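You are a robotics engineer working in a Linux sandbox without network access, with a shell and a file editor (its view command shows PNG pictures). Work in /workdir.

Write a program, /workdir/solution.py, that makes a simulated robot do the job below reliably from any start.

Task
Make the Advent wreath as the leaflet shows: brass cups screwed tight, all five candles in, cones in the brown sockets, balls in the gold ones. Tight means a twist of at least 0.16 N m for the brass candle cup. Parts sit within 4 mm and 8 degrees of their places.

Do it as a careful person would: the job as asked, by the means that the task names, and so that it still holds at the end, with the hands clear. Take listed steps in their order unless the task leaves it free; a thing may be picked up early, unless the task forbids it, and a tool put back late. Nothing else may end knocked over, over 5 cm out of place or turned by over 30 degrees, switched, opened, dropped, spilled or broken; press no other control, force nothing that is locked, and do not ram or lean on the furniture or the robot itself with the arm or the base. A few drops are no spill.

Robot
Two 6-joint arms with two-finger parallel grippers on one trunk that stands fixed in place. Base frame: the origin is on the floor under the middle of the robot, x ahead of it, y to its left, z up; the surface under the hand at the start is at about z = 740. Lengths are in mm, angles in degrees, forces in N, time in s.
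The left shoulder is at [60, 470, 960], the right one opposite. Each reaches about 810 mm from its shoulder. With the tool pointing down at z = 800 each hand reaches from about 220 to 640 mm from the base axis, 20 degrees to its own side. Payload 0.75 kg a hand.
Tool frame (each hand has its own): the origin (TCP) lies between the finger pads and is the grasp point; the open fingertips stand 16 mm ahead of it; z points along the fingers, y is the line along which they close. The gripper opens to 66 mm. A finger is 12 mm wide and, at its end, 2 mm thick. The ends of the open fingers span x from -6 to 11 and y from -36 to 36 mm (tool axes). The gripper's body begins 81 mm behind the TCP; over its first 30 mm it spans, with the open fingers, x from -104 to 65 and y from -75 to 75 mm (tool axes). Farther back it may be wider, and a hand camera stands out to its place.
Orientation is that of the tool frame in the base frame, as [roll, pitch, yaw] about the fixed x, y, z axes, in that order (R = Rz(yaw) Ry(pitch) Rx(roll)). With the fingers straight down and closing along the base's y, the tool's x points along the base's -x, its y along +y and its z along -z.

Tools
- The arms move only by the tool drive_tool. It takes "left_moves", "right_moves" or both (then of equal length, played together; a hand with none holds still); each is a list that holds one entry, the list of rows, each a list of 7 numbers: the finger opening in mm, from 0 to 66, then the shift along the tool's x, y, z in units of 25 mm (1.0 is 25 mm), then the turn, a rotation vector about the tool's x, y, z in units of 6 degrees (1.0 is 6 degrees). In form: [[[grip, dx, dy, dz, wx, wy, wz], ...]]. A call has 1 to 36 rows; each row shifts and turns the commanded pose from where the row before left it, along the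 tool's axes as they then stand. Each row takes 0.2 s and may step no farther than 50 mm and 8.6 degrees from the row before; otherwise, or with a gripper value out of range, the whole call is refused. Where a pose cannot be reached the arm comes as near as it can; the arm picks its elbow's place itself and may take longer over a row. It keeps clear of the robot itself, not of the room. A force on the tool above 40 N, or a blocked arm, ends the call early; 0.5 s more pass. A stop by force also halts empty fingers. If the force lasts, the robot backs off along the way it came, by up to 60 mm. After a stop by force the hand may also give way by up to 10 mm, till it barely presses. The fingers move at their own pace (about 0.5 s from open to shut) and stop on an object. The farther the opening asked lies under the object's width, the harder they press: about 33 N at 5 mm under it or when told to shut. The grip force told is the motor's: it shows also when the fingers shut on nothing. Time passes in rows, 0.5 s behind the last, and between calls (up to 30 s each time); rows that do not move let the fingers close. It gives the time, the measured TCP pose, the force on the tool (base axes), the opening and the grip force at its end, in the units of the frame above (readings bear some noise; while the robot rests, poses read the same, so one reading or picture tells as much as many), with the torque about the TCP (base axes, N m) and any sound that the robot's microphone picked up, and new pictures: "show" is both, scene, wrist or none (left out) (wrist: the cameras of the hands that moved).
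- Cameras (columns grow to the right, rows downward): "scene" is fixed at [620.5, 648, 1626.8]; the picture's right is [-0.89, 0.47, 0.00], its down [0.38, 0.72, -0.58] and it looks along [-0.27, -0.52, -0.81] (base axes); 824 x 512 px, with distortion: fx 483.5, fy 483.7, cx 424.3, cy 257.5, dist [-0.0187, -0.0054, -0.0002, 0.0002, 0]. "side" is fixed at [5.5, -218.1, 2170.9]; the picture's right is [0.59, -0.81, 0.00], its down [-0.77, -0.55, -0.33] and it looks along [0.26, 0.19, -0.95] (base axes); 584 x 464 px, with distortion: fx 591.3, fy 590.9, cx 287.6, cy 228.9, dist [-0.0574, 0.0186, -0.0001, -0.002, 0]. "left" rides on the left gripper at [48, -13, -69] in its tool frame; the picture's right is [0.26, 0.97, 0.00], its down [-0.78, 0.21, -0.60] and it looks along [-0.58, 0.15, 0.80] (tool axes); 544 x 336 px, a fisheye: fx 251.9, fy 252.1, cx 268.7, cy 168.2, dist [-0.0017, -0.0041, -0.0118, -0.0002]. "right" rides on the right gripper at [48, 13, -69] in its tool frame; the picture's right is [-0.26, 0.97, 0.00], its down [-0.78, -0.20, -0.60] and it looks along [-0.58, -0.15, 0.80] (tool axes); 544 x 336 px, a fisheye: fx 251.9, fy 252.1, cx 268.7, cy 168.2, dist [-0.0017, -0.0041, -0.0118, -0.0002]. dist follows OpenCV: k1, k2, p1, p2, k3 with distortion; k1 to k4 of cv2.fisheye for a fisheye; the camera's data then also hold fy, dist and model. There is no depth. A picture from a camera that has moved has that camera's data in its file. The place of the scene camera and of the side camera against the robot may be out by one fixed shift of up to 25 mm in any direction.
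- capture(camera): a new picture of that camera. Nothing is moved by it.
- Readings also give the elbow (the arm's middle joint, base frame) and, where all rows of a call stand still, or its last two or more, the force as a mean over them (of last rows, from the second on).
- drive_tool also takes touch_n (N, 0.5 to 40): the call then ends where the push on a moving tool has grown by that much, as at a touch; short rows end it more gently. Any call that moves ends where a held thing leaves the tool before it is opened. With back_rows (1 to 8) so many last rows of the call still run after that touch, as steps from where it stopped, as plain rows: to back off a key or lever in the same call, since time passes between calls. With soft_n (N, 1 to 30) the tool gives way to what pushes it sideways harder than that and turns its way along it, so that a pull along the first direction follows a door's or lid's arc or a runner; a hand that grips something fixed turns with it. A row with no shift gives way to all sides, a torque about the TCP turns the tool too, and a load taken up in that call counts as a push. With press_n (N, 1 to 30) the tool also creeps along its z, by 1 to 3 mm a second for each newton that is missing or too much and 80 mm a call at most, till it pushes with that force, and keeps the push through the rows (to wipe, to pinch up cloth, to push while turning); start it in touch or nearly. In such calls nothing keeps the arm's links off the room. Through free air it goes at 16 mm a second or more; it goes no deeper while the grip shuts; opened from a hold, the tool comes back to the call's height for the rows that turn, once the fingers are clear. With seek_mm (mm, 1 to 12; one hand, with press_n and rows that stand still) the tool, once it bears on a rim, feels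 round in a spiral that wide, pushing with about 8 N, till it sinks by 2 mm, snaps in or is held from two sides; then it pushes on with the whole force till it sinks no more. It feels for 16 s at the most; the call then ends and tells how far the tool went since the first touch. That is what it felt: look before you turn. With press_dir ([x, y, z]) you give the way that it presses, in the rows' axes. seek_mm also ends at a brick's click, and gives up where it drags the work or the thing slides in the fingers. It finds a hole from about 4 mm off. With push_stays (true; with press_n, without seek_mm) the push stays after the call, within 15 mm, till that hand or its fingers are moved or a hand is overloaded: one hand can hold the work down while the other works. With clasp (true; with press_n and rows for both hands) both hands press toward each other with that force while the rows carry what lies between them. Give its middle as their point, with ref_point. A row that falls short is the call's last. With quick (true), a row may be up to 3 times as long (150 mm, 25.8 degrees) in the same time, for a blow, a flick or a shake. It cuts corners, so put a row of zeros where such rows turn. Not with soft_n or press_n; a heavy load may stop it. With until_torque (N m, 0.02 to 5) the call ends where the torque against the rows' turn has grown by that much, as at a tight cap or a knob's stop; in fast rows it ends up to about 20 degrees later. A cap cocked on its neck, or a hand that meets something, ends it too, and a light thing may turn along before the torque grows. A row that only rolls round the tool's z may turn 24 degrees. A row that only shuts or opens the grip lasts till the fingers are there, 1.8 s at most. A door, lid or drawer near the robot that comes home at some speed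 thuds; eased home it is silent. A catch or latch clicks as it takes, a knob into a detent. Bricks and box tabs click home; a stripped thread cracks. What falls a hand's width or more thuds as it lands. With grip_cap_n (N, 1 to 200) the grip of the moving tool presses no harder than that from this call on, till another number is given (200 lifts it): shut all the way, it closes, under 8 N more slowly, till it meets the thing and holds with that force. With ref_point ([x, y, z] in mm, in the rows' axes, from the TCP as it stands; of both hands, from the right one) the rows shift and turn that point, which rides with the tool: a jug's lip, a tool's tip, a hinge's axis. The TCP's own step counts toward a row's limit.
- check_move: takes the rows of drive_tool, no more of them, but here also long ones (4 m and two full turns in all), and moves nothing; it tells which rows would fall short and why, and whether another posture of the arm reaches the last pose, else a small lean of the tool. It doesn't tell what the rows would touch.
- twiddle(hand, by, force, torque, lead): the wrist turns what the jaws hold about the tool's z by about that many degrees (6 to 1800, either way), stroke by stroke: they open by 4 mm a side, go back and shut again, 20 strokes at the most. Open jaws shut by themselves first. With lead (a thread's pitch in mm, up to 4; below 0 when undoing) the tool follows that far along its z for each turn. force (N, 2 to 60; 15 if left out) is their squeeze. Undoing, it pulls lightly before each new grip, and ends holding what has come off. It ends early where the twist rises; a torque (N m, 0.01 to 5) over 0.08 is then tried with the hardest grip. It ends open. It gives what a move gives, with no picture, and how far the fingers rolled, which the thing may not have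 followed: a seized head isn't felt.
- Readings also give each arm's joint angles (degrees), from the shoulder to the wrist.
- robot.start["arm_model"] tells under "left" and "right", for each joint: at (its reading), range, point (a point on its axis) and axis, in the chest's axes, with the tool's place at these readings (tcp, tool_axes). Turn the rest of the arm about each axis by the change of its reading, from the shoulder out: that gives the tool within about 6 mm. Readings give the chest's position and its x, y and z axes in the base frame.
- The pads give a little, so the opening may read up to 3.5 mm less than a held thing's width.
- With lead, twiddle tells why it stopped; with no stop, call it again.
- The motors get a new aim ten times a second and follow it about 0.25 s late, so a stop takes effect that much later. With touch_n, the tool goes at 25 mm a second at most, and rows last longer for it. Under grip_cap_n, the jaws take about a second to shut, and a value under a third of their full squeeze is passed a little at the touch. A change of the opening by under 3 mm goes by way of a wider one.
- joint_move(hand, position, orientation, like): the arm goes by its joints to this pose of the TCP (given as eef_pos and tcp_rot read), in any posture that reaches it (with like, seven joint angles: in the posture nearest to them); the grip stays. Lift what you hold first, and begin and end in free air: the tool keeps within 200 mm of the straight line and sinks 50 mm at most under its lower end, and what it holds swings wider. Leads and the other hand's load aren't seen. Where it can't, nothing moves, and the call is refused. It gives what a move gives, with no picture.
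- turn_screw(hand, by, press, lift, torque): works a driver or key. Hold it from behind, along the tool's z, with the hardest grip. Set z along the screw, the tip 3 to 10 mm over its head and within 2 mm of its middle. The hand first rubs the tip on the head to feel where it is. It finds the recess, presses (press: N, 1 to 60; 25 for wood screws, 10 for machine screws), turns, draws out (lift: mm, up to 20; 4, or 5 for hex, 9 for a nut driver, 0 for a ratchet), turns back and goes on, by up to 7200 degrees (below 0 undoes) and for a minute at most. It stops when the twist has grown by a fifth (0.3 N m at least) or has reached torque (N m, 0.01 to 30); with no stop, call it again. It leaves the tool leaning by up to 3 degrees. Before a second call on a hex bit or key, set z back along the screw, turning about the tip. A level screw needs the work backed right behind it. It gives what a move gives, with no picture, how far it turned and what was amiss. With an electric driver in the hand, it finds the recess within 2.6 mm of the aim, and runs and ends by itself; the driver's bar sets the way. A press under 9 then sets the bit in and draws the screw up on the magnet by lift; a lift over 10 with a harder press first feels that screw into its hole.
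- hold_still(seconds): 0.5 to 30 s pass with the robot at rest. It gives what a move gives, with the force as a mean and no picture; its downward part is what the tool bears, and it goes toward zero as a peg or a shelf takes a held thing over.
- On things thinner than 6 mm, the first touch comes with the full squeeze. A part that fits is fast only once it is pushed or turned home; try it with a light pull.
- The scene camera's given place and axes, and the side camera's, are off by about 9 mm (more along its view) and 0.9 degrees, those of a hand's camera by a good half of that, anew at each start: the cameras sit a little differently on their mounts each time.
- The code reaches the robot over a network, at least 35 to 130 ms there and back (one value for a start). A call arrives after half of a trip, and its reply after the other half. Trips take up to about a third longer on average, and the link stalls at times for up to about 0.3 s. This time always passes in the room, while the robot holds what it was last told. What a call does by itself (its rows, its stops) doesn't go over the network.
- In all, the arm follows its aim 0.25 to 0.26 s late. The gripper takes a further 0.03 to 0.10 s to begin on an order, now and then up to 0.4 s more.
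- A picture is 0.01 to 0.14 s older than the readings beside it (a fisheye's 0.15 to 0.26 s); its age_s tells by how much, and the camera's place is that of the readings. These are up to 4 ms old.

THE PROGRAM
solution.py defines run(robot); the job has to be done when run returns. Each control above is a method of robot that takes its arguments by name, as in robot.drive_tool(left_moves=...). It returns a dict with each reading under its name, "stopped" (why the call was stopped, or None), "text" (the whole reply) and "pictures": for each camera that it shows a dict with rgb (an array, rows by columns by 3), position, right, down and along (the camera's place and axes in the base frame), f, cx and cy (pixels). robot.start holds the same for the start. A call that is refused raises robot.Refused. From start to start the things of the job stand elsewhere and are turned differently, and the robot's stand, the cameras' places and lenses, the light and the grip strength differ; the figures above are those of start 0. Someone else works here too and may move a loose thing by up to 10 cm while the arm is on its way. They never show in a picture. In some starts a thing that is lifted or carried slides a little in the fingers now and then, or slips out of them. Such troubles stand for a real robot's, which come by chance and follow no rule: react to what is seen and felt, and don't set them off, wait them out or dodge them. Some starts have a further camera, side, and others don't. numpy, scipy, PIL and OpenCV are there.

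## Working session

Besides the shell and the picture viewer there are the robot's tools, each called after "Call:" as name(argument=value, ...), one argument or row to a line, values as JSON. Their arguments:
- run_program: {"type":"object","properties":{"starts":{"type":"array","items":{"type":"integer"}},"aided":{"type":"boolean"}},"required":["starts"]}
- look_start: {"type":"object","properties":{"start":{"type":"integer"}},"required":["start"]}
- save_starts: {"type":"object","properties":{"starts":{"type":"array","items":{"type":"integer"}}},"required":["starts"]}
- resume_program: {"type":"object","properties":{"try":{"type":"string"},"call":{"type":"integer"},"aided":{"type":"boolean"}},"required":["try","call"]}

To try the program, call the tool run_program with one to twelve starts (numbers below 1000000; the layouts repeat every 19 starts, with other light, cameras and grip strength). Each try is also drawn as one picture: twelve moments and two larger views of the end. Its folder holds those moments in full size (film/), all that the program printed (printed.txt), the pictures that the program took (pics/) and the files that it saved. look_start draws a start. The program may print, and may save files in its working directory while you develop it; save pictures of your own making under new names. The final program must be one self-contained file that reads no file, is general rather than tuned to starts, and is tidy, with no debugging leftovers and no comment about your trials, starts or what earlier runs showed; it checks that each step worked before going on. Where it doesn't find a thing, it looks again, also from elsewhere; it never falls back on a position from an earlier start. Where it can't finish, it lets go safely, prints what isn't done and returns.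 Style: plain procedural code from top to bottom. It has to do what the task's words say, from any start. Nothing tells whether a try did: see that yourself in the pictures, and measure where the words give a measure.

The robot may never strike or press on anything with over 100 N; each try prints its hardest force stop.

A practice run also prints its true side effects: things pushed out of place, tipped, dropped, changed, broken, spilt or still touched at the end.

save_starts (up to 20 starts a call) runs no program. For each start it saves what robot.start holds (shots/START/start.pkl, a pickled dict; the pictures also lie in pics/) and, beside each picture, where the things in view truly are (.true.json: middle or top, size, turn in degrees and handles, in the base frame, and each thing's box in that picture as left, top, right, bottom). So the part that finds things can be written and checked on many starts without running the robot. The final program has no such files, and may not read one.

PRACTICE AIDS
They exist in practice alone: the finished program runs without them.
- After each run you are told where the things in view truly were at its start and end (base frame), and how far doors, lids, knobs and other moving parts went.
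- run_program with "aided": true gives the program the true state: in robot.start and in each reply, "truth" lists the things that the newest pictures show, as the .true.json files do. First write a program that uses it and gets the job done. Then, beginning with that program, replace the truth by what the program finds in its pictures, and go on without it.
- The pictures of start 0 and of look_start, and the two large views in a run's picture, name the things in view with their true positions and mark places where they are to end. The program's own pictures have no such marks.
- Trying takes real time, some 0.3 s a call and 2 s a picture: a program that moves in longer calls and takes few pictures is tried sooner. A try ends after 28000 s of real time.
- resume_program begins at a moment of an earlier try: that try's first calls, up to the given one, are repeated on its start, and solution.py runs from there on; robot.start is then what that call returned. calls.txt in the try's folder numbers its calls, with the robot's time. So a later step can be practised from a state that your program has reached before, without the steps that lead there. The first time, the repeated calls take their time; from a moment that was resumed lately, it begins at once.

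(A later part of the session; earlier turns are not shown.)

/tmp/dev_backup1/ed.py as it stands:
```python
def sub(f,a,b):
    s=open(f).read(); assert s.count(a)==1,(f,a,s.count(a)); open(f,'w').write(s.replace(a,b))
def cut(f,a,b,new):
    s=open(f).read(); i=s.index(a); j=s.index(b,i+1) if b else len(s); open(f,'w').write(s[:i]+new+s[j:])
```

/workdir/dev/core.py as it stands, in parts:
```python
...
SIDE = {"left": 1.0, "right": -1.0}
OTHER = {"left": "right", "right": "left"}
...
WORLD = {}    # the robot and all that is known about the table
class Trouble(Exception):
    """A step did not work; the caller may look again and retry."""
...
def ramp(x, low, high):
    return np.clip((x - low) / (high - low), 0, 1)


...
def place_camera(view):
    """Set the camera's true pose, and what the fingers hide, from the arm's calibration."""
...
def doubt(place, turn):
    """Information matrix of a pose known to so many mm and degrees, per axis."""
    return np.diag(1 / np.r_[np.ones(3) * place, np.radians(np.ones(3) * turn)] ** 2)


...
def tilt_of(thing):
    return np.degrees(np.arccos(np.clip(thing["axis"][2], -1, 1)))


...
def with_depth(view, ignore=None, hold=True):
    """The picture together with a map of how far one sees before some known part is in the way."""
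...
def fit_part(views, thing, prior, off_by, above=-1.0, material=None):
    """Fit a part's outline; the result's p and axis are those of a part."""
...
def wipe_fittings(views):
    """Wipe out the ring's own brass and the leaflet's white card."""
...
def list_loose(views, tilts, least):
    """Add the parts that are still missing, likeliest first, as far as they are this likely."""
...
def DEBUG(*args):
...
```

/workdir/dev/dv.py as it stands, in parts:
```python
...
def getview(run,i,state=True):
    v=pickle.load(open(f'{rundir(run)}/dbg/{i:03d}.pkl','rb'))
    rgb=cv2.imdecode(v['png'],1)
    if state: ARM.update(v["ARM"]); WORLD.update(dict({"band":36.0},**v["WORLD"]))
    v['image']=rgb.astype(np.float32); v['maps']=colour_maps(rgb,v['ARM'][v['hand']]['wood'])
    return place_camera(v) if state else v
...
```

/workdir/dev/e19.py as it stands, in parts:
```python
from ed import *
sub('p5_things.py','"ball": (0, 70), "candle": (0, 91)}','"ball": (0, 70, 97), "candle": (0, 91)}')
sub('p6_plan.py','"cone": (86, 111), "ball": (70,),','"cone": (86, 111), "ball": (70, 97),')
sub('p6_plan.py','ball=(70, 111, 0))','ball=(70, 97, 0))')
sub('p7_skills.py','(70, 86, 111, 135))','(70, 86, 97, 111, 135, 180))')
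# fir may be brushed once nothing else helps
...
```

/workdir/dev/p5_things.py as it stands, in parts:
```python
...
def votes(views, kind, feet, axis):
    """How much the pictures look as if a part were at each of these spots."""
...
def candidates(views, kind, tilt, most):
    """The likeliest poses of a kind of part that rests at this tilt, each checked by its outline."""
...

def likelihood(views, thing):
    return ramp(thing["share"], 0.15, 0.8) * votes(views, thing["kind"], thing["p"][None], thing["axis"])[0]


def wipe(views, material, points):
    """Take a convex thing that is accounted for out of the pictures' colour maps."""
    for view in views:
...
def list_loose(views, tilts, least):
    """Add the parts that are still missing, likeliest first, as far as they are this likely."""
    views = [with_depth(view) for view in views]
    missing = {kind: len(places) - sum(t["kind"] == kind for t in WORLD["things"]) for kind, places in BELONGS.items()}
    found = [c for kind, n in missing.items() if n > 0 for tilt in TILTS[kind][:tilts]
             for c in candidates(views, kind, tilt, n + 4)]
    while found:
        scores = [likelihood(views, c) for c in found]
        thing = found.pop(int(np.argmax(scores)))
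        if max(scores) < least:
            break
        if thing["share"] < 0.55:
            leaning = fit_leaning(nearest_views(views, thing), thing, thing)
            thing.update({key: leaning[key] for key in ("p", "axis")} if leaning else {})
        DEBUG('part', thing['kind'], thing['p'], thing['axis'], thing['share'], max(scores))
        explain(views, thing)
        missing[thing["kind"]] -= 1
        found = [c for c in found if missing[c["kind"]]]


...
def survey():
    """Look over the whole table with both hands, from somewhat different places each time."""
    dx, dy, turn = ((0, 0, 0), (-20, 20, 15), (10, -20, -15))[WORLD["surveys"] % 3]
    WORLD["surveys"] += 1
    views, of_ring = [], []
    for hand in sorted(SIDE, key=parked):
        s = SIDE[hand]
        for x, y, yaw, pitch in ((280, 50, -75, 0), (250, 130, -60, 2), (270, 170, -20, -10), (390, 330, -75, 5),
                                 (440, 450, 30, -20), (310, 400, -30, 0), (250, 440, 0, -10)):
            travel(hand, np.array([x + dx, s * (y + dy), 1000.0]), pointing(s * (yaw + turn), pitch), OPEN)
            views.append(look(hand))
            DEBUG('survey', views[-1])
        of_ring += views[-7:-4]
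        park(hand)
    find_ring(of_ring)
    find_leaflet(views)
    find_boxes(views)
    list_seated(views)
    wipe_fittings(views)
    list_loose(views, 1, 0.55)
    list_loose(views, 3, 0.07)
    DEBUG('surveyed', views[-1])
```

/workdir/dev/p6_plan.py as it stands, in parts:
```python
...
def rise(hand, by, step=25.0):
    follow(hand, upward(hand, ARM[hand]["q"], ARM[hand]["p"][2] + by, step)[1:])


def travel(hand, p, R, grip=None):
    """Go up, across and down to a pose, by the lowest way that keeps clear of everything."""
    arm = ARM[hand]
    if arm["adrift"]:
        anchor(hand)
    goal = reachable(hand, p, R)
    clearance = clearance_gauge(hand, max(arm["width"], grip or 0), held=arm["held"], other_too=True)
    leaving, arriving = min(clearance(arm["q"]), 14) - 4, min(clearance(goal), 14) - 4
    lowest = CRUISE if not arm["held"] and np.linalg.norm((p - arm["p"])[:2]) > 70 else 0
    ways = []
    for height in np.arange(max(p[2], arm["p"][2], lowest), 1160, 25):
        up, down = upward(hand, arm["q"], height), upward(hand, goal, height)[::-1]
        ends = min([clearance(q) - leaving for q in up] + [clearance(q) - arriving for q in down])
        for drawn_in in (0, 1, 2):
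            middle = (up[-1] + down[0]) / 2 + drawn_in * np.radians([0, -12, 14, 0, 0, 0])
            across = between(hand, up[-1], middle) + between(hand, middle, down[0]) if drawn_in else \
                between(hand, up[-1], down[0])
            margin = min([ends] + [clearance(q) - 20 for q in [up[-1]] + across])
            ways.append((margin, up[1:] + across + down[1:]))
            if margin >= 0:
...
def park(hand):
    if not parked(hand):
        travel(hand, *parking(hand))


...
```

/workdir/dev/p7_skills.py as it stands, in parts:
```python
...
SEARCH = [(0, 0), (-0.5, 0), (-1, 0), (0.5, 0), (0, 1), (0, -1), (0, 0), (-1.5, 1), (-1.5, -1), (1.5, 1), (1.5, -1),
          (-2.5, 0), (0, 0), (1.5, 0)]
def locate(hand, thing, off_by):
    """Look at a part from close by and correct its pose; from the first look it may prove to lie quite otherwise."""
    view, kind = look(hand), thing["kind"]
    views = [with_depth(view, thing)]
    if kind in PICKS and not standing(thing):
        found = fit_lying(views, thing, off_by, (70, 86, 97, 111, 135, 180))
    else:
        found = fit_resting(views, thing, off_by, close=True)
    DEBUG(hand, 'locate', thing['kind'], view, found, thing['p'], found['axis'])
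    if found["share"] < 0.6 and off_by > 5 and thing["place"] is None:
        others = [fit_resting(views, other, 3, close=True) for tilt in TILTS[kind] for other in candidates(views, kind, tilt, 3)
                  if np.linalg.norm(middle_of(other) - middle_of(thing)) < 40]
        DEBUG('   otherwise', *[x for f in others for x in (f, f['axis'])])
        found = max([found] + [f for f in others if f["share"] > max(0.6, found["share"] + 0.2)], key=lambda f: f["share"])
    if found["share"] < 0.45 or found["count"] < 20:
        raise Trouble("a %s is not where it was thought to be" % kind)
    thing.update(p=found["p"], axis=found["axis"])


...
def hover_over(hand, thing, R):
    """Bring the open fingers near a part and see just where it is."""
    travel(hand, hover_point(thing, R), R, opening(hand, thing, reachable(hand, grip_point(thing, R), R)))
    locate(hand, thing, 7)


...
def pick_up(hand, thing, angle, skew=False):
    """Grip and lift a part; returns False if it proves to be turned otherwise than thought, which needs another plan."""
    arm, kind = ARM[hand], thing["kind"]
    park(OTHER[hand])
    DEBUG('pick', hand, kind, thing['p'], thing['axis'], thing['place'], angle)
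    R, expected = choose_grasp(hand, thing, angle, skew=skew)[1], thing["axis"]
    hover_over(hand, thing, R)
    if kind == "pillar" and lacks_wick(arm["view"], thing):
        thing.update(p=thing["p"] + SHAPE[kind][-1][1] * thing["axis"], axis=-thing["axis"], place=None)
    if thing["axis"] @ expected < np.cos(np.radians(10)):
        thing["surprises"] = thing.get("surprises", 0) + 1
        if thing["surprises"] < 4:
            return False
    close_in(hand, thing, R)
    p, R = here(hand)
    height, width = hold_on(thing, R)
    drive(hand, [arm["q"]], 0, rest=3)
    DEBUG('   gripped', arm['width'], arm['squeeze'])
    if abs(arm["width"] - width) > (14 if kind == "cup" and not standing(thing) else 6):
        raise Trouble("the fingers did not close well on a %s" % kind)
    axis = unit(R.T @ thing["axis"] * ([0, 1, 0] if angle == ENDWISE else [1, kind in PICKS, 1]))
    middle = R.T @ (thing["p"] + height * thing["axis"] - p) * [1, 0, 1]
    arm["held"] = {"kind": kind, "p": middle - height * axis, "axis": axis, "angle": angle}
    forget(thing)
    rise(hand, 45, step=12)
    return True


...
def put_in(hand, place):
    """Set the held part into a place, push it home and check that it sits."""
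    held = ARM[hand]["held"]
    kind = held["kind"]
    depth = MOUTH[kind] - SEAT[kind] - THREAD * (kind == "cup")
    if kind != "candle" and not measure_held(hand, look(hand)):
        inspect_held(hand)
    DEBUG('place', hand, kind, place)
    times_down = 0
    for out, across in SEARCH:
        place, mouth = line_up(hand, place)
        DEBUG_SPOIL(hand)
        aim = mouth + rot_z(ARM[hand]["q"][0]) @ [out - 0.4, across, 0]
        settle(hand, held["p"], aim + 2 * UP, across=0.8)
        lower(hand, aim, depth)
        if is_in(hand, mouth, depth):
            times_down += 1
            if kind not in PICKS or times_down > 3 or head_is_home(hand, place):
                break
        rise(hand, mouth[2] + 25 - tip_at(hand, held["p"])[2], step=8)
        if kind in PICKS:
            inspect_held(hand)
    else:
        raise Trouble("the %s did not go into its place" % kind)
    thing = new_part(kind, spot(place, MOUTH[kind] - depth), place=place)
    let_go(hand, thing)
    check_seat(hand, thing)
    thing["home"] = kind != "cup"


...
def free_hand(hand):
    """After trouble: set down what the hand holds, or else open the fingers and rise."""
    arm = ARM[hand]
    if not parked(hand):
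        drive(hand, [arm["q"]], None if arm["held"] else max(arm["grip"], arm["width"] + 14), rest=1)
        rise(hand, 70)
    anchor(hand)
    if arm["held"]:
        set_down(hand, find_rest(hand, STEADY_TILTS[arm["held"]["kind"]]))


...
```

```bash
cd /workdir/runs; for s in 215 300 301 302 306 307 308 309 316 317; do echo == $s; grep -E " pick |gripped|set down|TROUBLE|INJ|TOPPLED|otherwise" 028_start$s/debug.txt | awk '/ pick /{ if ($0 ~ /1\. *\] None/ ) {skip=1; next} else skip=0 } /gripped|set down/{ if (skip) next } {print}' | cut -c1-125; done
```

```text
== 215
== 300
c184 t265  INJECTED cup [313.8, -123.7, 941.9]
c185 t271  TROUBLE a part slipped out of the right hand
c244 t362  INJECTED cup [438.8, -193.4, 859.7]
c245 t365  TROUBLE a part slipped out of the right hand
c569 t727  TROUBLE the cup did not go into its place
c753 t992  TROUBLE a cup is not where it was thought to be
== 301
c116 t169  TOPPLED cup [ 420. -420.  740.] [-0.46 -0.74  0.5 ]
c129 t197  TOPPLED cup [ 360. -540.  740.] [-0.11  0.86  0.5 ]
c141 t220  TOPPLED cup [ 260. -240.  740.] [ 0.86 -0.13  0.5 ]
c426 t674  pick right cup [ 240.34 -593.57  761.89] [ 0.24  0.94 -0.24] None 75
c434 t688     gripped 27.40 30.90
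c435 t690  set down [ 271.47 -220.    751.47] [-0.57  0.    0.82]
== 302
c115 t173  TOPPLED cup [ 260. -200.  740.] [ 0.76 -0.42  0.5 ]
c128 t196  TOPPLED cup [ 400. -300.  740.] [-0.28 -0.82  0.5 ]
c141 t218  TOPPLED cup [ 300. -300.  740.] [ 0.07 -0.86  0.5 ]
== 306
c115 t164  INJECTED cup [391.4, -467.4, 847.6]
c116 t167  TROUBLE a part slipped out of the right hand
c178 t268  INJECTED cup [420.8, -334.7, 871.7]
c179 t271  TROUBLE a part slipped out of the right hand
c470 t709  pick right cup [ 421.07 -411.54  744.44] [-0.31 -0.29  0.91] None -20
c474 t723     otherwise [n29 s0.27 p[ 422.6 -409.8  739.6] sp[0.4 0.9 2.2]] [-0. -0.  1.] [n38 s0.31 p[ 413.1 -432.3  763.1] 
c474 t723  TROUBLE a cup is not where it was thought to be
== 307
c517 t744  INJECTED pillar [474.6, -110.4, 945.8]
c518 t750  TROUBLE a part slipped out of the right hand
c566 t814  pick right pillar [ 641.14 -243.36  760.12] [-0.97  0.23  0.04] None 86
c577 t851     gripped 52.10 27.20
c578 t852  set down [ 360. -300.  740.] [0. 0. 1.]
c589 t875     otherwise [n227 s0.83 p[ 351.6 -317.5  741.1] sp[0.1 0.1 0.2]] [-0.01  0.01  1.  ]
c608 t909  pick right pillar [ 340. -395.  765.] [0. 1. 0.] None 86
c617 t928     gripped 49.20 26.60
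c618 t929  set down [ 380. -400.  740.] [0. 0. 1.]
== 308
c183 t261  INJECTED cup [613.5, -323.6, 864.9]
c184 t264  TROUBLE a part slipped out of the right hand
c243 t357  INJECTED cup [343.2, -120.3, 837.5]
c244 t360  TROUBLE a part slipped out of the right hand
c596 t860  INJECTED pillar [433.7, -365.2, 904.2]
c597 t864  TROUBLE a part slipped out of the right hand
== 309
c106 t157     otherwise [n37 s0.33 p[311.1 119.4 740.8] sp[0.7 0.4 1.3]] [0. 0. 1.] [n43 s0.35 p[305.4 121.4 759.7] sp[0.4 0.
c106 t157  TROUBLE a cup is not where it was thought to be
c157 t243     otherwise [n63 s0.59 p[316.5 113.8 740.4] sp[0.3 0.3 0.8]] [-0. -0.  1.] [n36 s0.30 p[305.7 124.6 761.2] sp[0.5
c157 t243  TROUBLE a cup is not where it was thought to be
c217 t340  INJECTED cup [412.5, -573.2, 839.2]
c218 t342  TROUBLE a part slipped out of the right hand
c412 t645  INJECTED cup [328.9, -305.0, 837.3]
c413 t648  TROUBLE a part slipped out of the right hand
== 316
c181 t266  INJECTED cup [399.4, -368.6, 847.5]
c182 t270  TROUBLE a part slipped out of the right hand
c241 t364  INJECTED cup [366.8, -127.9, 831.7]
c242 t368  TROUBLE a part slipped out of the right hand
c615 t908  INJECTED pillar [453.2, -341.0, 924.6]
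c616 t912  TROUBLE a part slipped out of the right hand
c664 t971  pick right pillar [ 378.17 -287.12  767.24] [ 0.28 -0.96 -0.03] None 86
c671 t1009     gripped 47.80 31.10
c672 t1010  set down [ 380. -380.  740.] [0. 0. 1.]
c703 t1067  pick right pillar [ 320. -375.  765.] [0. 1. 0.] None 86
c713 t1086     gripped 48.40 30.80
c714 t1087  set down [ 380. -380.  740.] [0. 0. 1.]
== 317
c116 t167  TOPPLED cup [ 520. -560.  740.] [-0.75  0.43  0.5 ]
c128 t192  TOPPLED cup [ 400. -500.  740.] [-0.77 -0.4   0.5 ]
c140 t216  TOPPLED cup [ 340. -560.  740.] [0.64 0.58 0.5 ]
c425 t518  TROUBLE the cup did not go into its place
c710 t960  pick right cup [ 321.67 -503.74  760.39] [ 0.93 -0.25 -0.25] None 86
c718 t974     gripped 27.80 33.00
c719 t975  set down [ 370.07 -294.26  751.47] [ 0.5  -0.29  0.82]
```

```bash
cd /workdir/runs; echo == 309; grep -E "part (cup|ball)| pick |TROUBLE|locate|surveyed" 028_start309/debug.txt | head -44 | cut -c1-150; echo == 300; grep -E " pick |place r|try cup|placed|TROUBLE|SLID|tight " 028_start300/debug.txt | awk -F'[c ]' '$2>360 && $2<800' | cut -c1-170
```

```text
== 309
c103 t130  part cup [ 398.01 -600.26  740.05] [0. 0. 1.] 0.90 0.90
c103 t130  part ball [450.11 329.11 739.43] [0. 0. 1.] 0.74 0.79
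c103 t130  part ball [598.12 152.68 739.87] [0. 0. 1.] 0.74 0.75
c103 t130  part ball [608.88 261.77 740.13] [0. 0. 1.] 0.73 0.73
c103 t130  part cup [311.98 118.82 740.  ] [0. 0. 1.] 0.59 0.60
c103 t130  part cup [ 612.72 -488.42  739.93] [0. 0. 1.] 0.73 0.65
c103 t130  part cup [ 416.27 -332.66  739.91] [0. 0. 1.] 0.50 0.45
c103 t130  part ball [ 278.16 -290.77  740.88] [ 0.71 -0.61  0.34] 0.25 0.12
c103 t130 #32 surveyed
c103 t130  pick left cup [311.98 118.82 740.  ] [0. 0. 1.] None 0
c106 t157 #33 left locate cup [n38 s0.34 p[311.1 119.4 740.8] sp[0.7 0.4 1.3]] [311.98 118.82 740.  ] [-0.  0.  1.]
c106 t157  TROUBLE a cup is not where it was thought to be
c154 t219  part cup [ 399.59 -600.27  739.6 ] [0. 0. 1.] 0.85 0.91
c154 t219  part ball [450.04 329.19 739.89] [0. 0. 1.] 0.75 0.80
c154 t219  part ball [609.82 261.59 739.89] [0. 0. 1.] 0.75 0.76
c154 t219  part ball [598.24 152.81 739.67] [0. 0. 1.] 0.69 0.66
c154 t219  part cup [ 416.26 -333.74  740.08] [0. 0. 1.] 0.64 0.65
c154 t219  part cup [ 311.35 -317.11  740.01] [0. 0. 1.] 0.68 0.62
c154 t219  part cup [311.88 118.68 739.91] [0. 0. 1.] 0.59 0.59
c154 t219  part ball [ 646.08 -487.06  741.69] [-0.94 -0.    0.34] 0.52 0.38
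c154 t219 #47 surveyed
c154 t219  pick left cup [311.88 118.68 739.91] [0. 0. 1.] None 0
c157 t243 #48 left locate cup [n36 s0.34 p[310.9 119.8 740.5] sp[0.8 0.5 1.4]] [311.88 118.68 739.91] [-0. -0.  1.]
c157 t243  TROUBLE a cup is not where it was thought to be
c205 t302  part ball [449.32 329.32 739.98] [0. 0. 1.] 0.83 0.89
c205 t302  part ball [608.69 262.08 739.89] [0. 0. 1.] 0.78 0.82
c205 t302  part cup [ 396.64 -598.48  740.27] [0. 0. 1.] 0.86 0.80
c205 t302  part ball [597.35 152.84 740.01] [0. 0. 1.] 0.72 0.70
c205 t302  part cup [ 416.08 -333.81  739.89] [0. 0. 1.] 0.68 0.69
c205 t302  part cup [ 613.84 -488.85  740.13] [0. 0. 1.] 0.68 0.57
c205 t302  part cup [312.59 118.73 740.11] [0. 0. 1.] 0.54 0.50
c205 t302  part ball [ 290.51 -278.83  741.1 ] [ 0.47 -0.81  0.34] 0.24 0.13
c205 t302 #62 surveyed
c205 t302  pick right cup [ 396.64 -598.48  740.27] [0. 0. 1.] None 0
c208 t332 #63 right locate cup [n97 s0.92 p[ 401.9 -599.2  741. ] sp[0.3 0.2 0.6]] [ 396.64 -598.48  740.27] [-0. -0.  1.]
c212 t335 #64 right locate cup [n137 s0.94 p[ 402.  -599.3  740.8] sp[0.2 0.2 0.3]] [ 401.92 -599.21  741.05] [-0.01  0.    1.  ]
c218 t342  TROUBLE a part slipped out of the right hand
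c266 t403  part cup [ 394.92 -598.61  740.09] [0. 0. 1.] 0.89 0.88
c266 t403  part ball [597.93 152.67 739.6 ] [0. 0. 1.] 0.80 0.81
c266 t403  part ball [449.74 328.95 739.56] [0. 0. 1.] 0.68 0.71
c266 t403  part ball [608.17 261.69 740.3 ] [0. 0. 1.] 0.69 0.67
c266 t403  part cup [311.87 118.86 739.91] [0. 0. 1.] 0.61 0.63
c266 t403  part cup [ 415.11 -334.17  739.97] [0. 0. 1.] 0.62 0.60
c266 t403  part cup [ 311.47 -316.44  739.99] [0. 0. 1.] 0.66 0.54
== 300
c371 t562  place right cup 8
c371 t562     tight way -2.62 10 10
c385 t576  try cup [ 0.12 -0.1  -1.86]
c389 t580 #93 right held cup [n65 s0.66 p[ 290.3 -108.5  803.5] sp[0.2 0.2 0.5]] [49, 65, 64] SLID [ 0.73  0.4  36.37] [ 1.61  0.4  34.39] [ 0.04  0.01 -1.  ] 27.30
c393 t584 #94 right held cup [n96 s0.97 p[ 276.2 -128.8  776.7] sp[0.1 0.1 0.3]] [79, 96, 96] SLID [ 1.61  0.4  34.39] [ 1.41  0.31 35.58] [ 0.04  0.01 -1.  ] 27.30
c398 t587  try cup [-0.14 -0.12 -1.04]
c411 t598  try cup [-0.36 -0.62 -1.25]
c424 t608  try cup [-0.19 -0.21 -0.97]
c438 t620  try cup [-0.48  0.72 -0.58]
c442 t623 #105 right held cup [n59 s0.59 p[ 289.  -109.3  804. ] sp[0.1 0.2 0.5]] [46, 59, 65] SLID [ 1.41  0.31 35.58] [ 2.49  0.45 32.73] [ 0.04  0.01 -1.  ] 27.30
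c446 t626 #106 right held cup [n95 s0.95 p[ 276.3 -129.8  775.4] sp[0.1 0.1 0.3]] [65, 95, 99] SLID [ 2.49  0.45 32.73] [ 2.19  0.17 34.9 ] [ 0.04  0.01 -1.  ] 27.30
c454 t633  try cup [ 0.17 -0.4  -0.2 ]
c467 t644  try cup [-0.12 -0.27 -0.05]
c483 t657  try cup [-0.72 -0.49 -0.34]
c497 t668  try cup [-0.74 -1.18 -0.58]
c501 t671 #117 right held cup [n72 s0.73 p[ 290.7 -105.6  801.1] sp[0.2 0.2 0.4]] [55, 72, 71] SLID [ 2.19  0.17 34.9 ] [ 1.35  0.45 35.84] [ 0.04  0.01 -1.  ] 27.30
c512 t680  try cup [-0.46  0.88 -1.24]
c516 t684 #120 right held cup [n64 s0.63 p[ 290.7 -108.8  802.7] sp[0.1 0.2 0.5]] [48, 64, 71] SLID [ 1.35  0.45 35.84] [ 2.49  0.16 33.17] [ 0.04  0.01 -1.  ] 27.30
c520 t687 #121 right held cup [n96 s0.96 p[ 274.4 -129.4  776.7] sp[0.1 0.1 0.3]] [73, 96, 98] SLID [ 2.49  0.16 33.17] [ 2.21  0.21 34.87] [ 0.04  0.01 -1.  ] 27.30
c528 t693  try cup [ 0.3   0.15 -0.42]
c543 t705  try cup [-1.28 -2.09  3.46]
c556 t716  try cup [ 0.17 -0.48 -0.41]
c568 t725 #131 right held cup [n95 s0.93 p[ 275.8 -131.1  771.2] sp[0.1 0.1 0.3]] [60, 95, 100] SLID [ 2.21  0.21 34.87] [ 3.36  0.3  33.82] [ 0.04  0.01 -1.  ] 27.30
c568 t725  try cup [-0.76 -0.61  1.12]
c569 t727  TROUBLE the cup did not go into its place
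c627 t797  pick right cup [ 281.76 -258.2   739.65] [0. 0. 1.] None 0
c638 t828  place right cup 8
c654 t841  try cup [-0.45 -0.39 -4.18]
c659 t846 #153 placed cup [n97 s0.93 p[ 276.3 -130.6  766.5] sp[0.3 0.3 0.9]] [-0.6   0.11  1.49] 0.92 [('fir wr', [372.0, -48.0, 759.0], -94.0, 0, [740.0, 778.0])]
c693 t923  tight 1080.82
c695 t924 #156 placed cup [n81 s0.87 p[ 275.3 -129.7  763.3] sp[0.4 0.2 1. ]] [-0.21 -0.01  1.3 ] 1.63 [('fir wr', [372.0, -49.0, 759.0], -95.0, 0, [740.0, 778.0])]
c715 t949  pick right cup [ 710.51 -391.71  740.07] [0. 0. 1.] None 24
c728 t966  place right cup 2
c741 t980  try cup [ 0.29  0.02 -4.95]
c746 t985 #166 placed cup [n104 s0.85 p[478.1 -95.2 767.1] sp[0.2 0.5 0.5]] [-0.52 -0.85  2.13] 1.41 [('fir wr', [369.0, -47.0, 759.0], -157.0, 0, [740.0, 778.0])]
c753 t992  TROUBLE a cup is not where it was thought to be
```

```bash
cd /workdir/runs; echo == 317; grep -E " pick |place r|try cup|placed|TROUBLE|held|gripped|tight " 028_start317/debug.txt | awk -F'[c ]' '$2>180 && $2<520' | cut -c1-200 | (head -22; echo ...; tail -16)
```

```text
== 317
c184 t278  pick right cup [ 563.14 -583.08  739.77] [0. 0. 1.] None 0
c193 t310     gripped 27.20 32.90
c196 t312 #55 right held cup [n82 s0.98 p[ 564.9 -584.1  776.4] sp[0.4 0.4 0.7]] [82, 80]  [-0.79 -0.   34.28] [-0.7   0.12 34.76] [ 0.02  0.   -1.  ] 27.20
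c196 t312  place right cup 5
c200 t323 #56 right held cup [n69 s0.76 p[316.6  42.1 797.8] sp[0.2 0.1 0.4]] [10, 69, 69] SLID [-0.7   0.12 34.76] [ 1.1   0.54 36.64] [ 0.02  0.   -1.  ] 27.20
c204 t326 #57 right held cup [n64 s0.71 p[304.5  26.  779.4] sp[0.1 0.1 0.1]] [64, 64, 70]  [ 1.1   0.54 36.64] [ 1.1   0.54 36.64] [ 0.02  0.   -1.  ] 27.20
c211 t332 #58 right held cup [n83 s0.92 p[304.4  24.8 769.4] sp[0.1 0.1 0.1]] [83, 80, 82]  [ 1.1   0.54 36.64] [ 1.1   0.54 36.64] [ 0.02  0.   -1.  ] 27.20
c211 t332  try cup [ 0.07 -0.49 -1.25]
c215 t336 #59 right held cup [n79 s0.87 p[315.4  48.3 802.8] sp[0.1 0.1 0.1]] [79, 77, 79]  [ 1.1   0.54 36.64] [ 1.1   0.54 36.64] [ 0.02  0.   -1.  ] 27.20
c219 t340 #60 right held cup [n78 s0.87 p[304.1  23.5 777. ] sp[0.1 0.1 0.1]] [78, 72, 79]  [ 1.1   0.54 36.64] [ 1.1   0.54 36.64] [ 0.02  0.   -1.  ] 27.20
c229 t347 #61 right held cup [n80 s0.89 p[304.5  24.7 769.3] sp[0.1 0.1 0.1]] [80, 82, 84]  [ 1.1   0.54 36.64] [ 1.1   0.54 36.64] [ 0.02  0.   -1.  ] 27.20
c229 t347  try cup [-0.31 -0.79 -1.08]
c233 t352 #62 right held cup [n79 s0.87 p[316.8  47.2 801.4] sp[0.1 0.1 0.1]] [79, 77, 78]  [ 1.1   0.54 36.64] [ 1.1   0.54 36.64] [ 0.02  0.   -1.  ] 27.20
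c237 t355 #63 right held cup [n75 s0.83 p[304.8  23.5 778.9] sp[0.1 0.1 0.1]] [75, 73, 73]  [ 1.1   0.54 36.64] [ 1.1   0.54 36.64] [ 0.02  0.   -1.  ] 27.20
c246 t362 #64 right held cup [n76 s0.84 p[304.1  24.6 769.1] sp[0.1 0.1 0.1]] [76, 75, 76]  [ 1.1   0.54 36.64] [ 1.1   0.54 36.64] [ 0.02  0.   -1.  ] 27.20
c246 t362  try cup [-0.73 -0.6  -1.4 ]
c250 t366 #65 right held cup [n81 s0.89 p[315.3  48.4 806.6] sp[0.1 0.1 0.1]] [81, 81, 80]  [ 1.1   0.54 36.64] [ 1.1   0.54 36.64] [ 0.02  0.   -1.  ] 27.20
c254 t370 #66 right held cup [n69 s0.77 p[305.3  26.8 781.1] sp[0.1 0.1 0.1]] [69, 67, 68]  [ 1.1   0.54 36.64] [ 1.1   0.54 36.64] [ 0.02  0.   -1.  ] 27.20
c263 t377 #67 right held cup [n64 s0.70 p[303.7  24.9 770.9] sp[0.1 0.1 0.1]] [64, 78, 82]  [ 1.1   0.54 36.64] [ 1.1   0.54 36.64] [ 0.02  0.   -1.  ] 27.20
c263 t377  try cup [ 0.08 -0.19 -1.11]
c267 t381 #68 right held cup [n78 s0.83 p[315.4  48.  806.6] sp[0.2 0.1 0.3]] [58, 78, 81] SLID [ 1.1   0.54 36.64] [ 1.91  0.55 36.37] [ 0.02  0.   -1.  ] 27.20
c271 t385 #69 right held cup [n62 s0.66 p[303.   24.  779.4] sp[0.1 0.1 0.1]] [62, 63, 71]  [ 1.91  0.55 36.37] [ 1.91  0.55 36.37] [ 0.02  0.   -1.  ] 27.20
...
p[298.8  17.8 776.9] sp[0.1 0.1 0.1]] [42, 49, 54]  [-0.01  0.07 32.73] [-0.01  0.07 32.73] [ 0.01  0.01 -1.  ] 27.40
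c511 t631 #118 right held cup [n69 s0.84 p[299.   19.  765.8] sp[0.2 0.2 0.3]] [30, 69, 72] SLID [-0.01  0.07 32.73] [-1.37 -0.07 33.5 ] [ 0.01  0.01 -1.  ] 27.40
c511 t631  try cup [ 0.09 -0.36 -5.04]
c516 t636 #119 placed cup [n102 s0.96 p[299.7  19.6 767.5] sp[0.2 0.2 0.8]] [-0.51 -0.67  2.52] 1.09 [('fir wr', [383.0, -67.0, 759.0], -90.0, 0, [740.0, 778.0]), ('brass ', [297.0, 20.0, 783.0], -161
```

```bash
cd /workdir/runs; python3 - <<'E'
import glob,re,collections
H=collections.defaultdict(collections.Counter)
for d in sorted(glob.glob('02[3-8]_start*')):
    try: L=open(d+'/debug.txt').read().split('\n')
    except: continue
    kind=None;n=0
    for l in L:
        if '  place ' in l: kind=l.split()[4]; n=0
        elif '  try ' in l: n+=1
        elif ' placed ' in l and kind: H[kind][n]+=1; kind=None
        elif 'did not go into' in l and kind: H[kind]['fail']+=1; kind=None
for k,c in H.items(): print(k,sorted(c.items(),key=lambda x:str(x[0]).zfill(2)))
E
for d in 023_start138 026_start176 028_start309; do echo $d; grep -E "part (ball|cup) \[ ?(3[0-3][0-9]|2[7-9][0-9])\.[0-9]* +(1[0-9][0-9]|[7-9][0-9])\." $d/debug.txt | cut -c1-120; done; grep -E "pick |TROUBLE" 028_start309/debug.txt | cut -c1-100
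```

```text
cup [(1, 132), (2, 15), (3, 1), ('fail', 3)]
pillar [(1, 34), (2, 1)]
cone [(1, 174), (2, 3), (3, 4), (4, 1), (5, 3), (6, 2)]
ball [(1, 146), (2, 12), (3, 1), (4, 1), (5, 1), (6, 1)]
candle [(1, 120), (2, 1)]
023_start138
c103 t132  part cup [312.04 118.58 740.02] [0. 0. 1.] 0.58 0.58
c175 t258  part ball [314.   162.08 737.77] [-0.02 -0.93  0.36] 0.72 0.79
026_start176
c103 t137  part cup [311.73 117.89 740.04] [0. 0. 1.] 0.61 0.63
c154 t236  part ball [313.08 162.04 740.55] [-0.01 -0.93  0.36] 0.78 0.90
028_start309
c103 t130  part cup [311.98 118.82 740.  ] [0. 0. 1.] 0.59 0.60
c154 t219  part cup [311.88 118.68 739.91] [0. 0. 1.] 0.59 0.59
c205 t302  part cup [312.59 118.73 740.11] [0. 0. 1.] 0.54 0.50
c266 t403  part cup [311.87 118.86 739.91] [0. 0. 1.] 0.61 0.63
c461 t712  part ball [313.41 162.19 739.7 ] [-0.02 -0.93  0.36] 0.67 0.73
c744 t1131  part ball [312.99 162.67 739.91] [-0.01 -0.94  0.35] 0.63 0.59
c103 t130  pick left cup [311.98 118.82 740.  ] [0. 0. 1.] None 0
c106 t157  TROUBLE a cup is not where it was thought to be
c154 t219  pick left cup [311.88 118.68 739.91] [0. 0. 1.] None 0
c157 t243  TROUBLE a cup is not where it was thought to be
c205 t302  pick right cup [ 396.64 -598.48  740.27] [0. 0. 1.] None 0
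c218 t342  TROUBLE a part slipped out of the right hand
c266 t403  pick right cup [ 394.92 -598.61  740.09] [0. 0. 1.] None 0
c331 t529  pick right cup [ 415.11 -334.17  739.97] [0. 0. 1.] None 0
c400 t633  pick right cup [ 311.47 -316.44  739.99] [0. 0. 1.] None 0
c413 t648  TROUBLE a part slipped out of the right hand
c461 t712  pick right cup [ 610.9  -490.69  740.03] [0. 0. 1.] None 0
c554 t869  pick right cup [ 311.67 -314.    739.77] [0. 0. 1.] None 0
c669 t1040  pick right pillar [ 289.63 -605.38  739.66] [0. 0. 1.] None 0
```

```bash
cd /workdir/runs; grep -vE "follow|miss|survey$|seated\?|  lower|stroke|landmarks|part (candle|cone|ball|pillar)| box |leaflet|quarters" 028_start300/debug.txt | awk -F'[c ]' '$2>740 && $2<815' | cut -c1-190; grep -E "#1[0-9][0-9] .*locate" 028_start306/debug.txt | head -3 | cut -c1-170; grep -B6 "c474 t723  TROUBLE" 028_start306/debug.txt | grep -E "locate|part cup"| cut -c1-170; cd ../dev; python3 dv.py 028_start300 2 1.3 166 167 168
```

```text
c741 t980 #165 right held cup [n106 s0.94 p[478.1 -95.1 766.3] sp[0.1 0.1 0.1]] [106, 107, 107]  [11.5   0.25 36.02] [11.5   0.25 36.02] [-0.39 -0.   -0.92] 27.70
c741 t980  try cup [ 0.29  0.02 -4.95]
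c746 t985 #166 right ring [n149 s0.66 p[365.7 -47.6 740.8] sp[0.1 0.3 0.3]] [ -0.05  -0.01 -67.72]
c746 t985 #166 placed cup [n104 s0.85 p[478.1 -95.2 767.1] sp[0.2 0.5 0.5]] [-0.52 -0.85  2.13] 1.41 [('fir wr', [369.0, -47.0, 759.0], -157.0, 0, [740.0, 778.0])]
c749 t988 #167 right locate cup [n67 s0.66 p[480.1 -92.2 762.1] sp[0.3 0.6 1.3]] [478.27 -94.75 762.  ] [-0.01  0.    1.  ]
c753 t992 #168 right locate cup [n62 s0.42 p[480.1 -91.7 763.3] sp[0.3 0.7 1.1]] [480.11 -92.23 762.08] [-0.01 -0.    1.  ]
c753 t992  TROUBLE a cup is not where it was thought to be
c801 t1056  find ring [n1052 s0.78 p[365.5 -49.9 739.7] sp[0.2 0.1 0.3]] [ -0.29  -0.04 -67.76]
c801 t1056 #182 surveyed
c804 t1080 #183 right locate cup [n77 s0.72 p[478.  -94.  764.6] sp[0.5 0.4 1.2]] [478.04 -97.07 762.  ] [0.02 0.02 1.  ]
c807 t1083 #184 right locate cup [n136 s0.92 p[478.1 -94.4 767. ] sp[0.3 0.2 0.4]] [478.03 -93.98 764.58] [-0.02 -0.    1.  ]
c474 t723 #103 right locate cup [n36 s0.35 p[ 424.1 -411.   744.1] sp[0.4 0.9 1.7]] [ 421.07 -411.54  744.44] [-0.32 -0.25  0.91]
c526 t822 #118 right locate cup [n112 s0.99 p[ 415.3 -414.3  740.6] sp[0.2 0.2 0.6]] [ 415.13 -415.29  739.36] [-0.  0.  1.]
c530 t825 #119 right locate cup [n152 s0.94 p[ 415.3 -414.   740.5] sp[0.1 0.2 0.2]] [ 415.34 -414.33  740.6 ] [-0.01  0.01  1.  ]
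c474 t723 #103 right locate cup [n36 s0.35 p[ 424.1 -411.   744.1] sp[0.4 0.9 1.7]] [ 421.07 -411.54  744.44] [-0.32 -0.25  0.91]
```

View /workdir/v/m1.png

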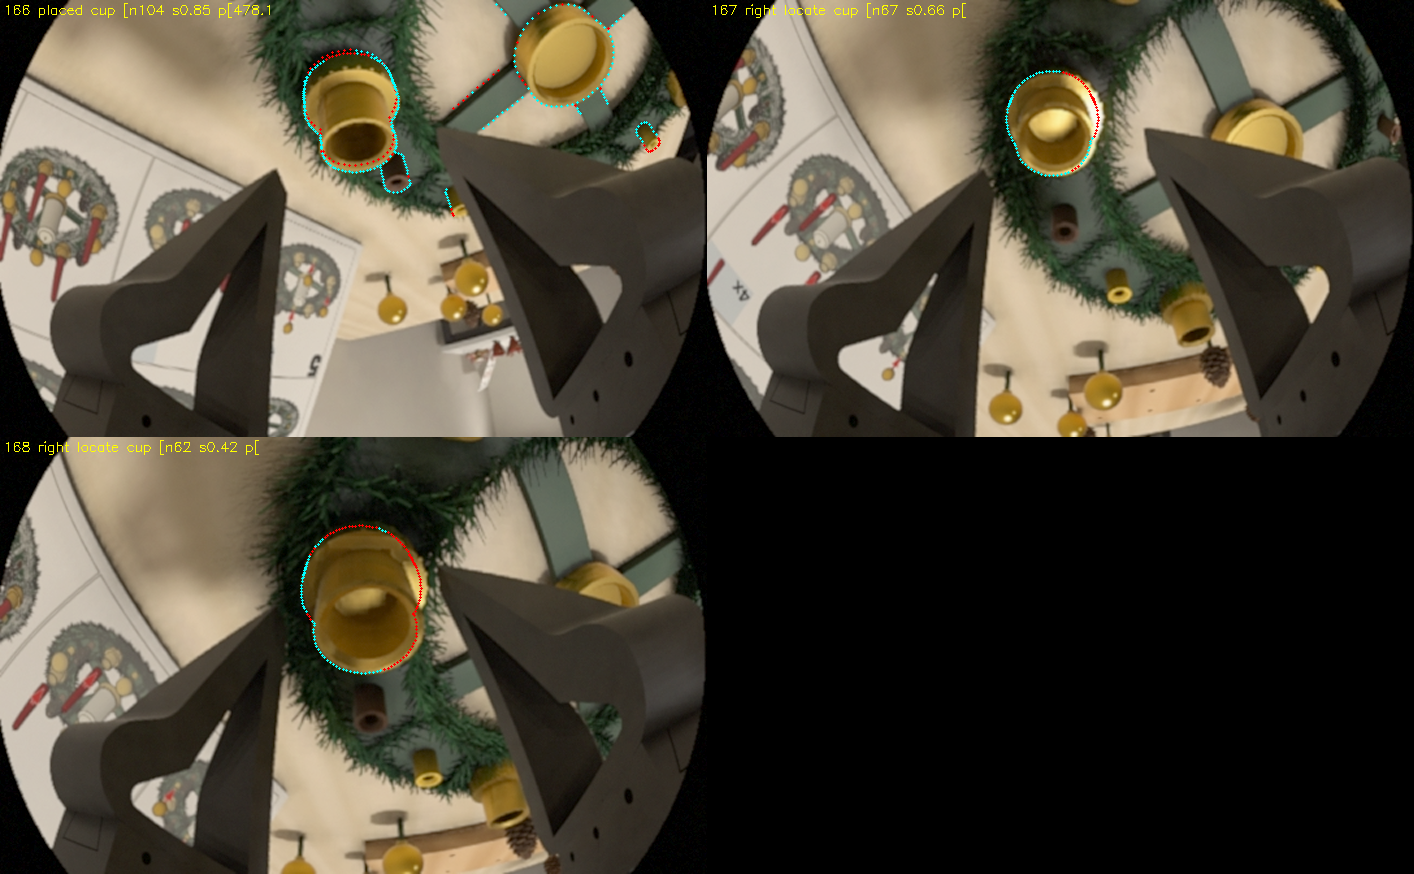

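```bash
cd /workdir/dev; grep -n "def set_ring" -A9 p4_ring.py; cat > g9.py <<'E'
from dv import *
import core,re,glob,os
core.DEBUG=lambda *a:None
rows=[]
for d in sorted(glob.glob('/workdir/runs/02[68]_*')):
    run=os.path.basename(d); first=True
    for l in open(d+'/debug.txt'):
        m=re.match(r'c\d+ t\d+ #(\d+) \w+ locate cup \[n(\d+) s([\d.]+)',l)
        if not m: continue
        v=getview(run,int(m[1])); p=np.array(v['fits'][0]['p'])
        th=min([t for t in WORLD['things'] if t['kind']=='cup'],key=lambda t:np.linalg.norm(t['p']-p))
        if th['place'] is None: continue
        off=7 if np.linalg.norm(v['tool'][0]-th['p'])>40 else 2.5
        w=[with_depth(v,th)]
        a=fit_part(w,th,doubt([off,off,2.],3.),off,-1.5); b=fit_part(w,th,doubt([off,off,2.],3.),off,-1.5,'shiny')
        rows.append((a['share'],b['share'],np.linalg.norm((a['p']-b['p'])[:2]),a['p'][2]-b['p'][2]))
        if a['share']<.7 or b['share']<.7: print(run,m[1],off,np.round(rows[-1],2))
rows=np.array(rows); print(len(rows),np.percentile(rows,[2,10,50,90,98],axis=0).round(2))
E
cat > g10.py <<'E'
from dv import *
import core,re,glob,os,sys
core.DEBUG=lambda *a:None
ds=sorted(glob.glob('/workdir/runs/02[68]_*'))+['/workdir/runs/023_start138']
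for d in ds:
    run=os.path.basename(d); res=[]
    for least in (0.55,0.68):
        getview(run,32); W=dict(WORLD); views=[place_camera(getview(run,i,False)) for i in range(19,33)]
        WORLD['things']=[]; wipe_fittings(views); list_loose(views,1,least); list_loose(views,3,0.07)
        res.append(WORLD['things'])
    same=lambda a,b: a['kind']==b['kind'] and np.linalg.norm(a['p']-b['p'])<6 and a['axis']@b['axis']>.95
    diff=[(k,t['kind'],t['p'].round(),round(tilt_of(t))) for k in (0,1) for t in res[k] if not any(same(t,u) for u in res[1-k])]
    print(run,len(res[0]),len(res[1]),diff,flush=True)
E
export OMP_NUM_THREADS=1; timeout 560 python3 g10.py > /tmp/g10.txt 2>&1 & timeout 560 python3 g9.py; wait; cat /tmp/g10.txt
```

```text
24:def set_ring(p, R):
25-    """Take a new pose of the ring; what is on it goes along."""
26-    WORLD["ring"] = np.r_[p[:2], TABLE], level(R)
27-    for thing in WORLD["things"]:
28-        if thing["place"] is not None:
29-            thing["p"] = spot(thing["place"], SEAT[thing["kind"]])
30-
31-
32-def ring_edges(eye):
33-    """The edges of the ring and its cups, in its frame (origin on the table)."""
026_start171 40 7 [ 0.68  0.64  0.23 -0.88]
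026_start173 50 7 [ 0.77  0.68  0.14 -0.41]
026_start174 54 7 [ 0.7   0.52  0.02 -0.12]
026_start174 80 7 [ 0.64  0.65  0.43 -0.81]
026_start176 65 7 [ 0.83  0.7   0.07 -0.17]
026_start176 88 7 [0.62 0.55 0.02 0.32]
026_start176 89 2.5 [0.8  0.58 0.29 0.78]
026_start178 40 7 [ 0.74  0.62  0.11 -0.22]
026_start183 60 7 [0.65 0.63 0.16 0.59]
026_start189 50 7 [ 0.8   0.69  0.04 -0.35]
026_start202 63 7 [0.64 0.65 0.04 0.12]
028_start215 76 7 [ 0.67  0.84  0.57 -2.4 ]
028_start300 167 7 [ 0.66  0.58  1.59 -1.89]
028_start300 168 2.5 [ 0.42  0.43  0.01 -0.03]
028_start300 183 7 [0.72 0.69 0.08 0.21]
028_start301 80 7 [ 0.75  0.62  0.03 -0.06]
028_start301 99 7 [0.64 0.64 0.22 0.09]
028_start302 60 7 [0.85 0.61 0.15 0.44]
028_start307 50 7 [ 0.77  0.62  0.02 -0.23]
028_start307 63 7 [0.55 0.55 0.   0.  ]
028_start307 79 7 [0.67 0.66 0.1  0.33]
028_start309 124 7 [ 0.63  0.64  0.35 -0.53]
028_start309 137 7 [0.65 0.61 0.03 0.3 ]
028_start317 130 7 [0.73 0.67 0.01 0.2 ]
028_start317 156 7 [ 0.69  0.67  0.09 -0.34]
184 [[ 0.63  0.57  0.   -1.26]
 [ 0.73  0.67  0.   -0.35]
 [ 0.87  0.82  0.02  0.  ]
 [ 0.96  0.92  0.15  0.16]
 [ 0.97  0.97  0.41  0.42]]
026_start171 17 17 []
026_start173 17 17 []
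026_start174 17 17 []
026_start176 17 17 [(0, 'cup', array([312., 118., 740.]), 0), (0, 'ball', array([ 305., -365.,  764.]), 97), (1, 'ball', array([313., 162., 739.]), 69), (1, 'cup', array([ 312., -317.,  740.]), 0)]
026_start178 17 17 []
026_start180 17 17 []
026_start183 17 17 []
026_start184 17 17 []
026_start186 17 17 []
026_start187 17 17 []
026_start189 17 17 []
026_start202 17 17 []
028_start215 17 17 []
028_start300 17 17 [(0, 'ball', array([536., 268., 740.]), 0), (1, 'ball', array([578., 284., 769.]), 70)]
028_start301 17 17 []
028_start302 17 17 []
028_start304 17 17 []
028_start306 17 17 []
028_start307 17 17 []
```

```bash
cd /workdir/dev; grep -n "fell short" p4_ring.py; python3 - <<'E'
from ed import *
f='p5_things.py'
sub(f,'''             for c in candidates(views, kind, tilt, n + 4)]
''','''             for c in candidates(views, kind, tilt, n + 4)
             if tilts > 1 or kind != "cup" or c["share"] > 0.66]        # a fallen ball looks rather like a cup
''')
sub(f,'''def likelihood(views, thing):
    return ramp(thing["share"], 0.15, 0.8) * votes(views, thing["kind"], thing["p"][None], thing["axis"])[0]
''','''def likelihood(views, thing):
    """How well the pictures bear a part out; less for a loose one that a closer look has refuted before."""
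    refuted = sum(t["kind"] == thing["kind"] and thing["place"] is None and t["axis"] @ thing["axis"] > 0.9
                  and np.linalg.norm(t["p"] - thing["p"]) < 15 for t in WORLD["refuted"])
    return 0.6 ** refuted * ramp(thing["share"], 0.15, 0.8) * votes(views, thing["kind"], thing["p"][None], thing["axis"])[0]
''')
f='p7_skills.py'
sub(f,'''        raise Trouble("a %s is not where it was thought to be" % kind)
''','''        WORLD["refuted"].append(dict(thing))
        raise Trouble("a %s is not where it was thought to be" % kind)
''')
sub(f,'''    """Bring the open fingers near a part and see just where it is."""
''','''    """Bring the open fingers near a part and see just where it is."""
    park(OTHER[hand])
''')
sub(f,'''    park(OTHER[hand])
    DEBUG('pick', hand''','''    DEBUG('pick', hand''')
sub(f,'    for out, across in SEARCH:\n','    for out, across in SEARCH[:5] if kind == "cup" else SEARCH:         # a cup that jams is held askew\n')
sub(f,'        rise(hand, 70)\n','        rise(hand, min(70, 1030 - arm["p"][2]))\n')
f='p6_plan.py'
sub(f,'''    ways = []
    for height in np.arange(max(p[2], arm["p"][2], lowest), 1160, 25):
''','''    lowest, ways = max(p[2], arm["p"][2], lowest), []
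    for height in np.arange(lowest, max(lowest + 1, 1160), 25):
''')
f='p5_things.py'
sub(f,'''        s = SIDE[hand]
        for x, y, yaw''','''        s = SIDE[hand]
        park(OTHER[hand])
        for x, y, yaw''')
E
grep -n '"leaned"\|leaned=' p4_ring.py; sed -n '/^def begin/,/^def /p' p4_ring.py
```

```text
188:                  "step": None, "surveys": 0, "failures": [], "fell short": [], "leaned": []})
188:                  "step": None, "surveys": 0, "failures": [], "fell short": [], "leaned": []})
def begin(robot):
    start = robot.start
    ring_at, leaflet_at = np.array([[400.0, -50.0, TABLE], [620.0, -50.0, TABLE]])    # where to look first
    WORLD.update({"robot": robot, "things": [], "boxes": {}, "band": FIR_BAND, "wall": -np.inf,
                  "ring": (ring_at, np.eye(3)), "leaflet": (leaflet_at, np.eye(3)),
                  "step": None, "surveys": 0, "failures": [], "fell short": [], "leaned": []})
    for hand in SIDE:
        picture = start["pictures"][hand]
        p, R = read_pose(start, hand)
        axes = Rotation.from_matrix(np.array([picture["right"], picture["down"], picture["along"]]).T).as_matrix()
        mount = R.T @ (np.array(picture["position"]) - p), R.T @ axes
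        ARM[hand] = {"offset": np.zeros(6), "bias": np.zeros(6), "mount": mount, "camera": mount,
                     "grip": OPEN, "held": None, "adrift": True, "wood": table_colour(picture["rgb"])}
    note(start)
    for hand, arm in ARM.items():
        arm["command"] = arm["q"] - droop(hand, arm["q"])
        anchor(hand)
```

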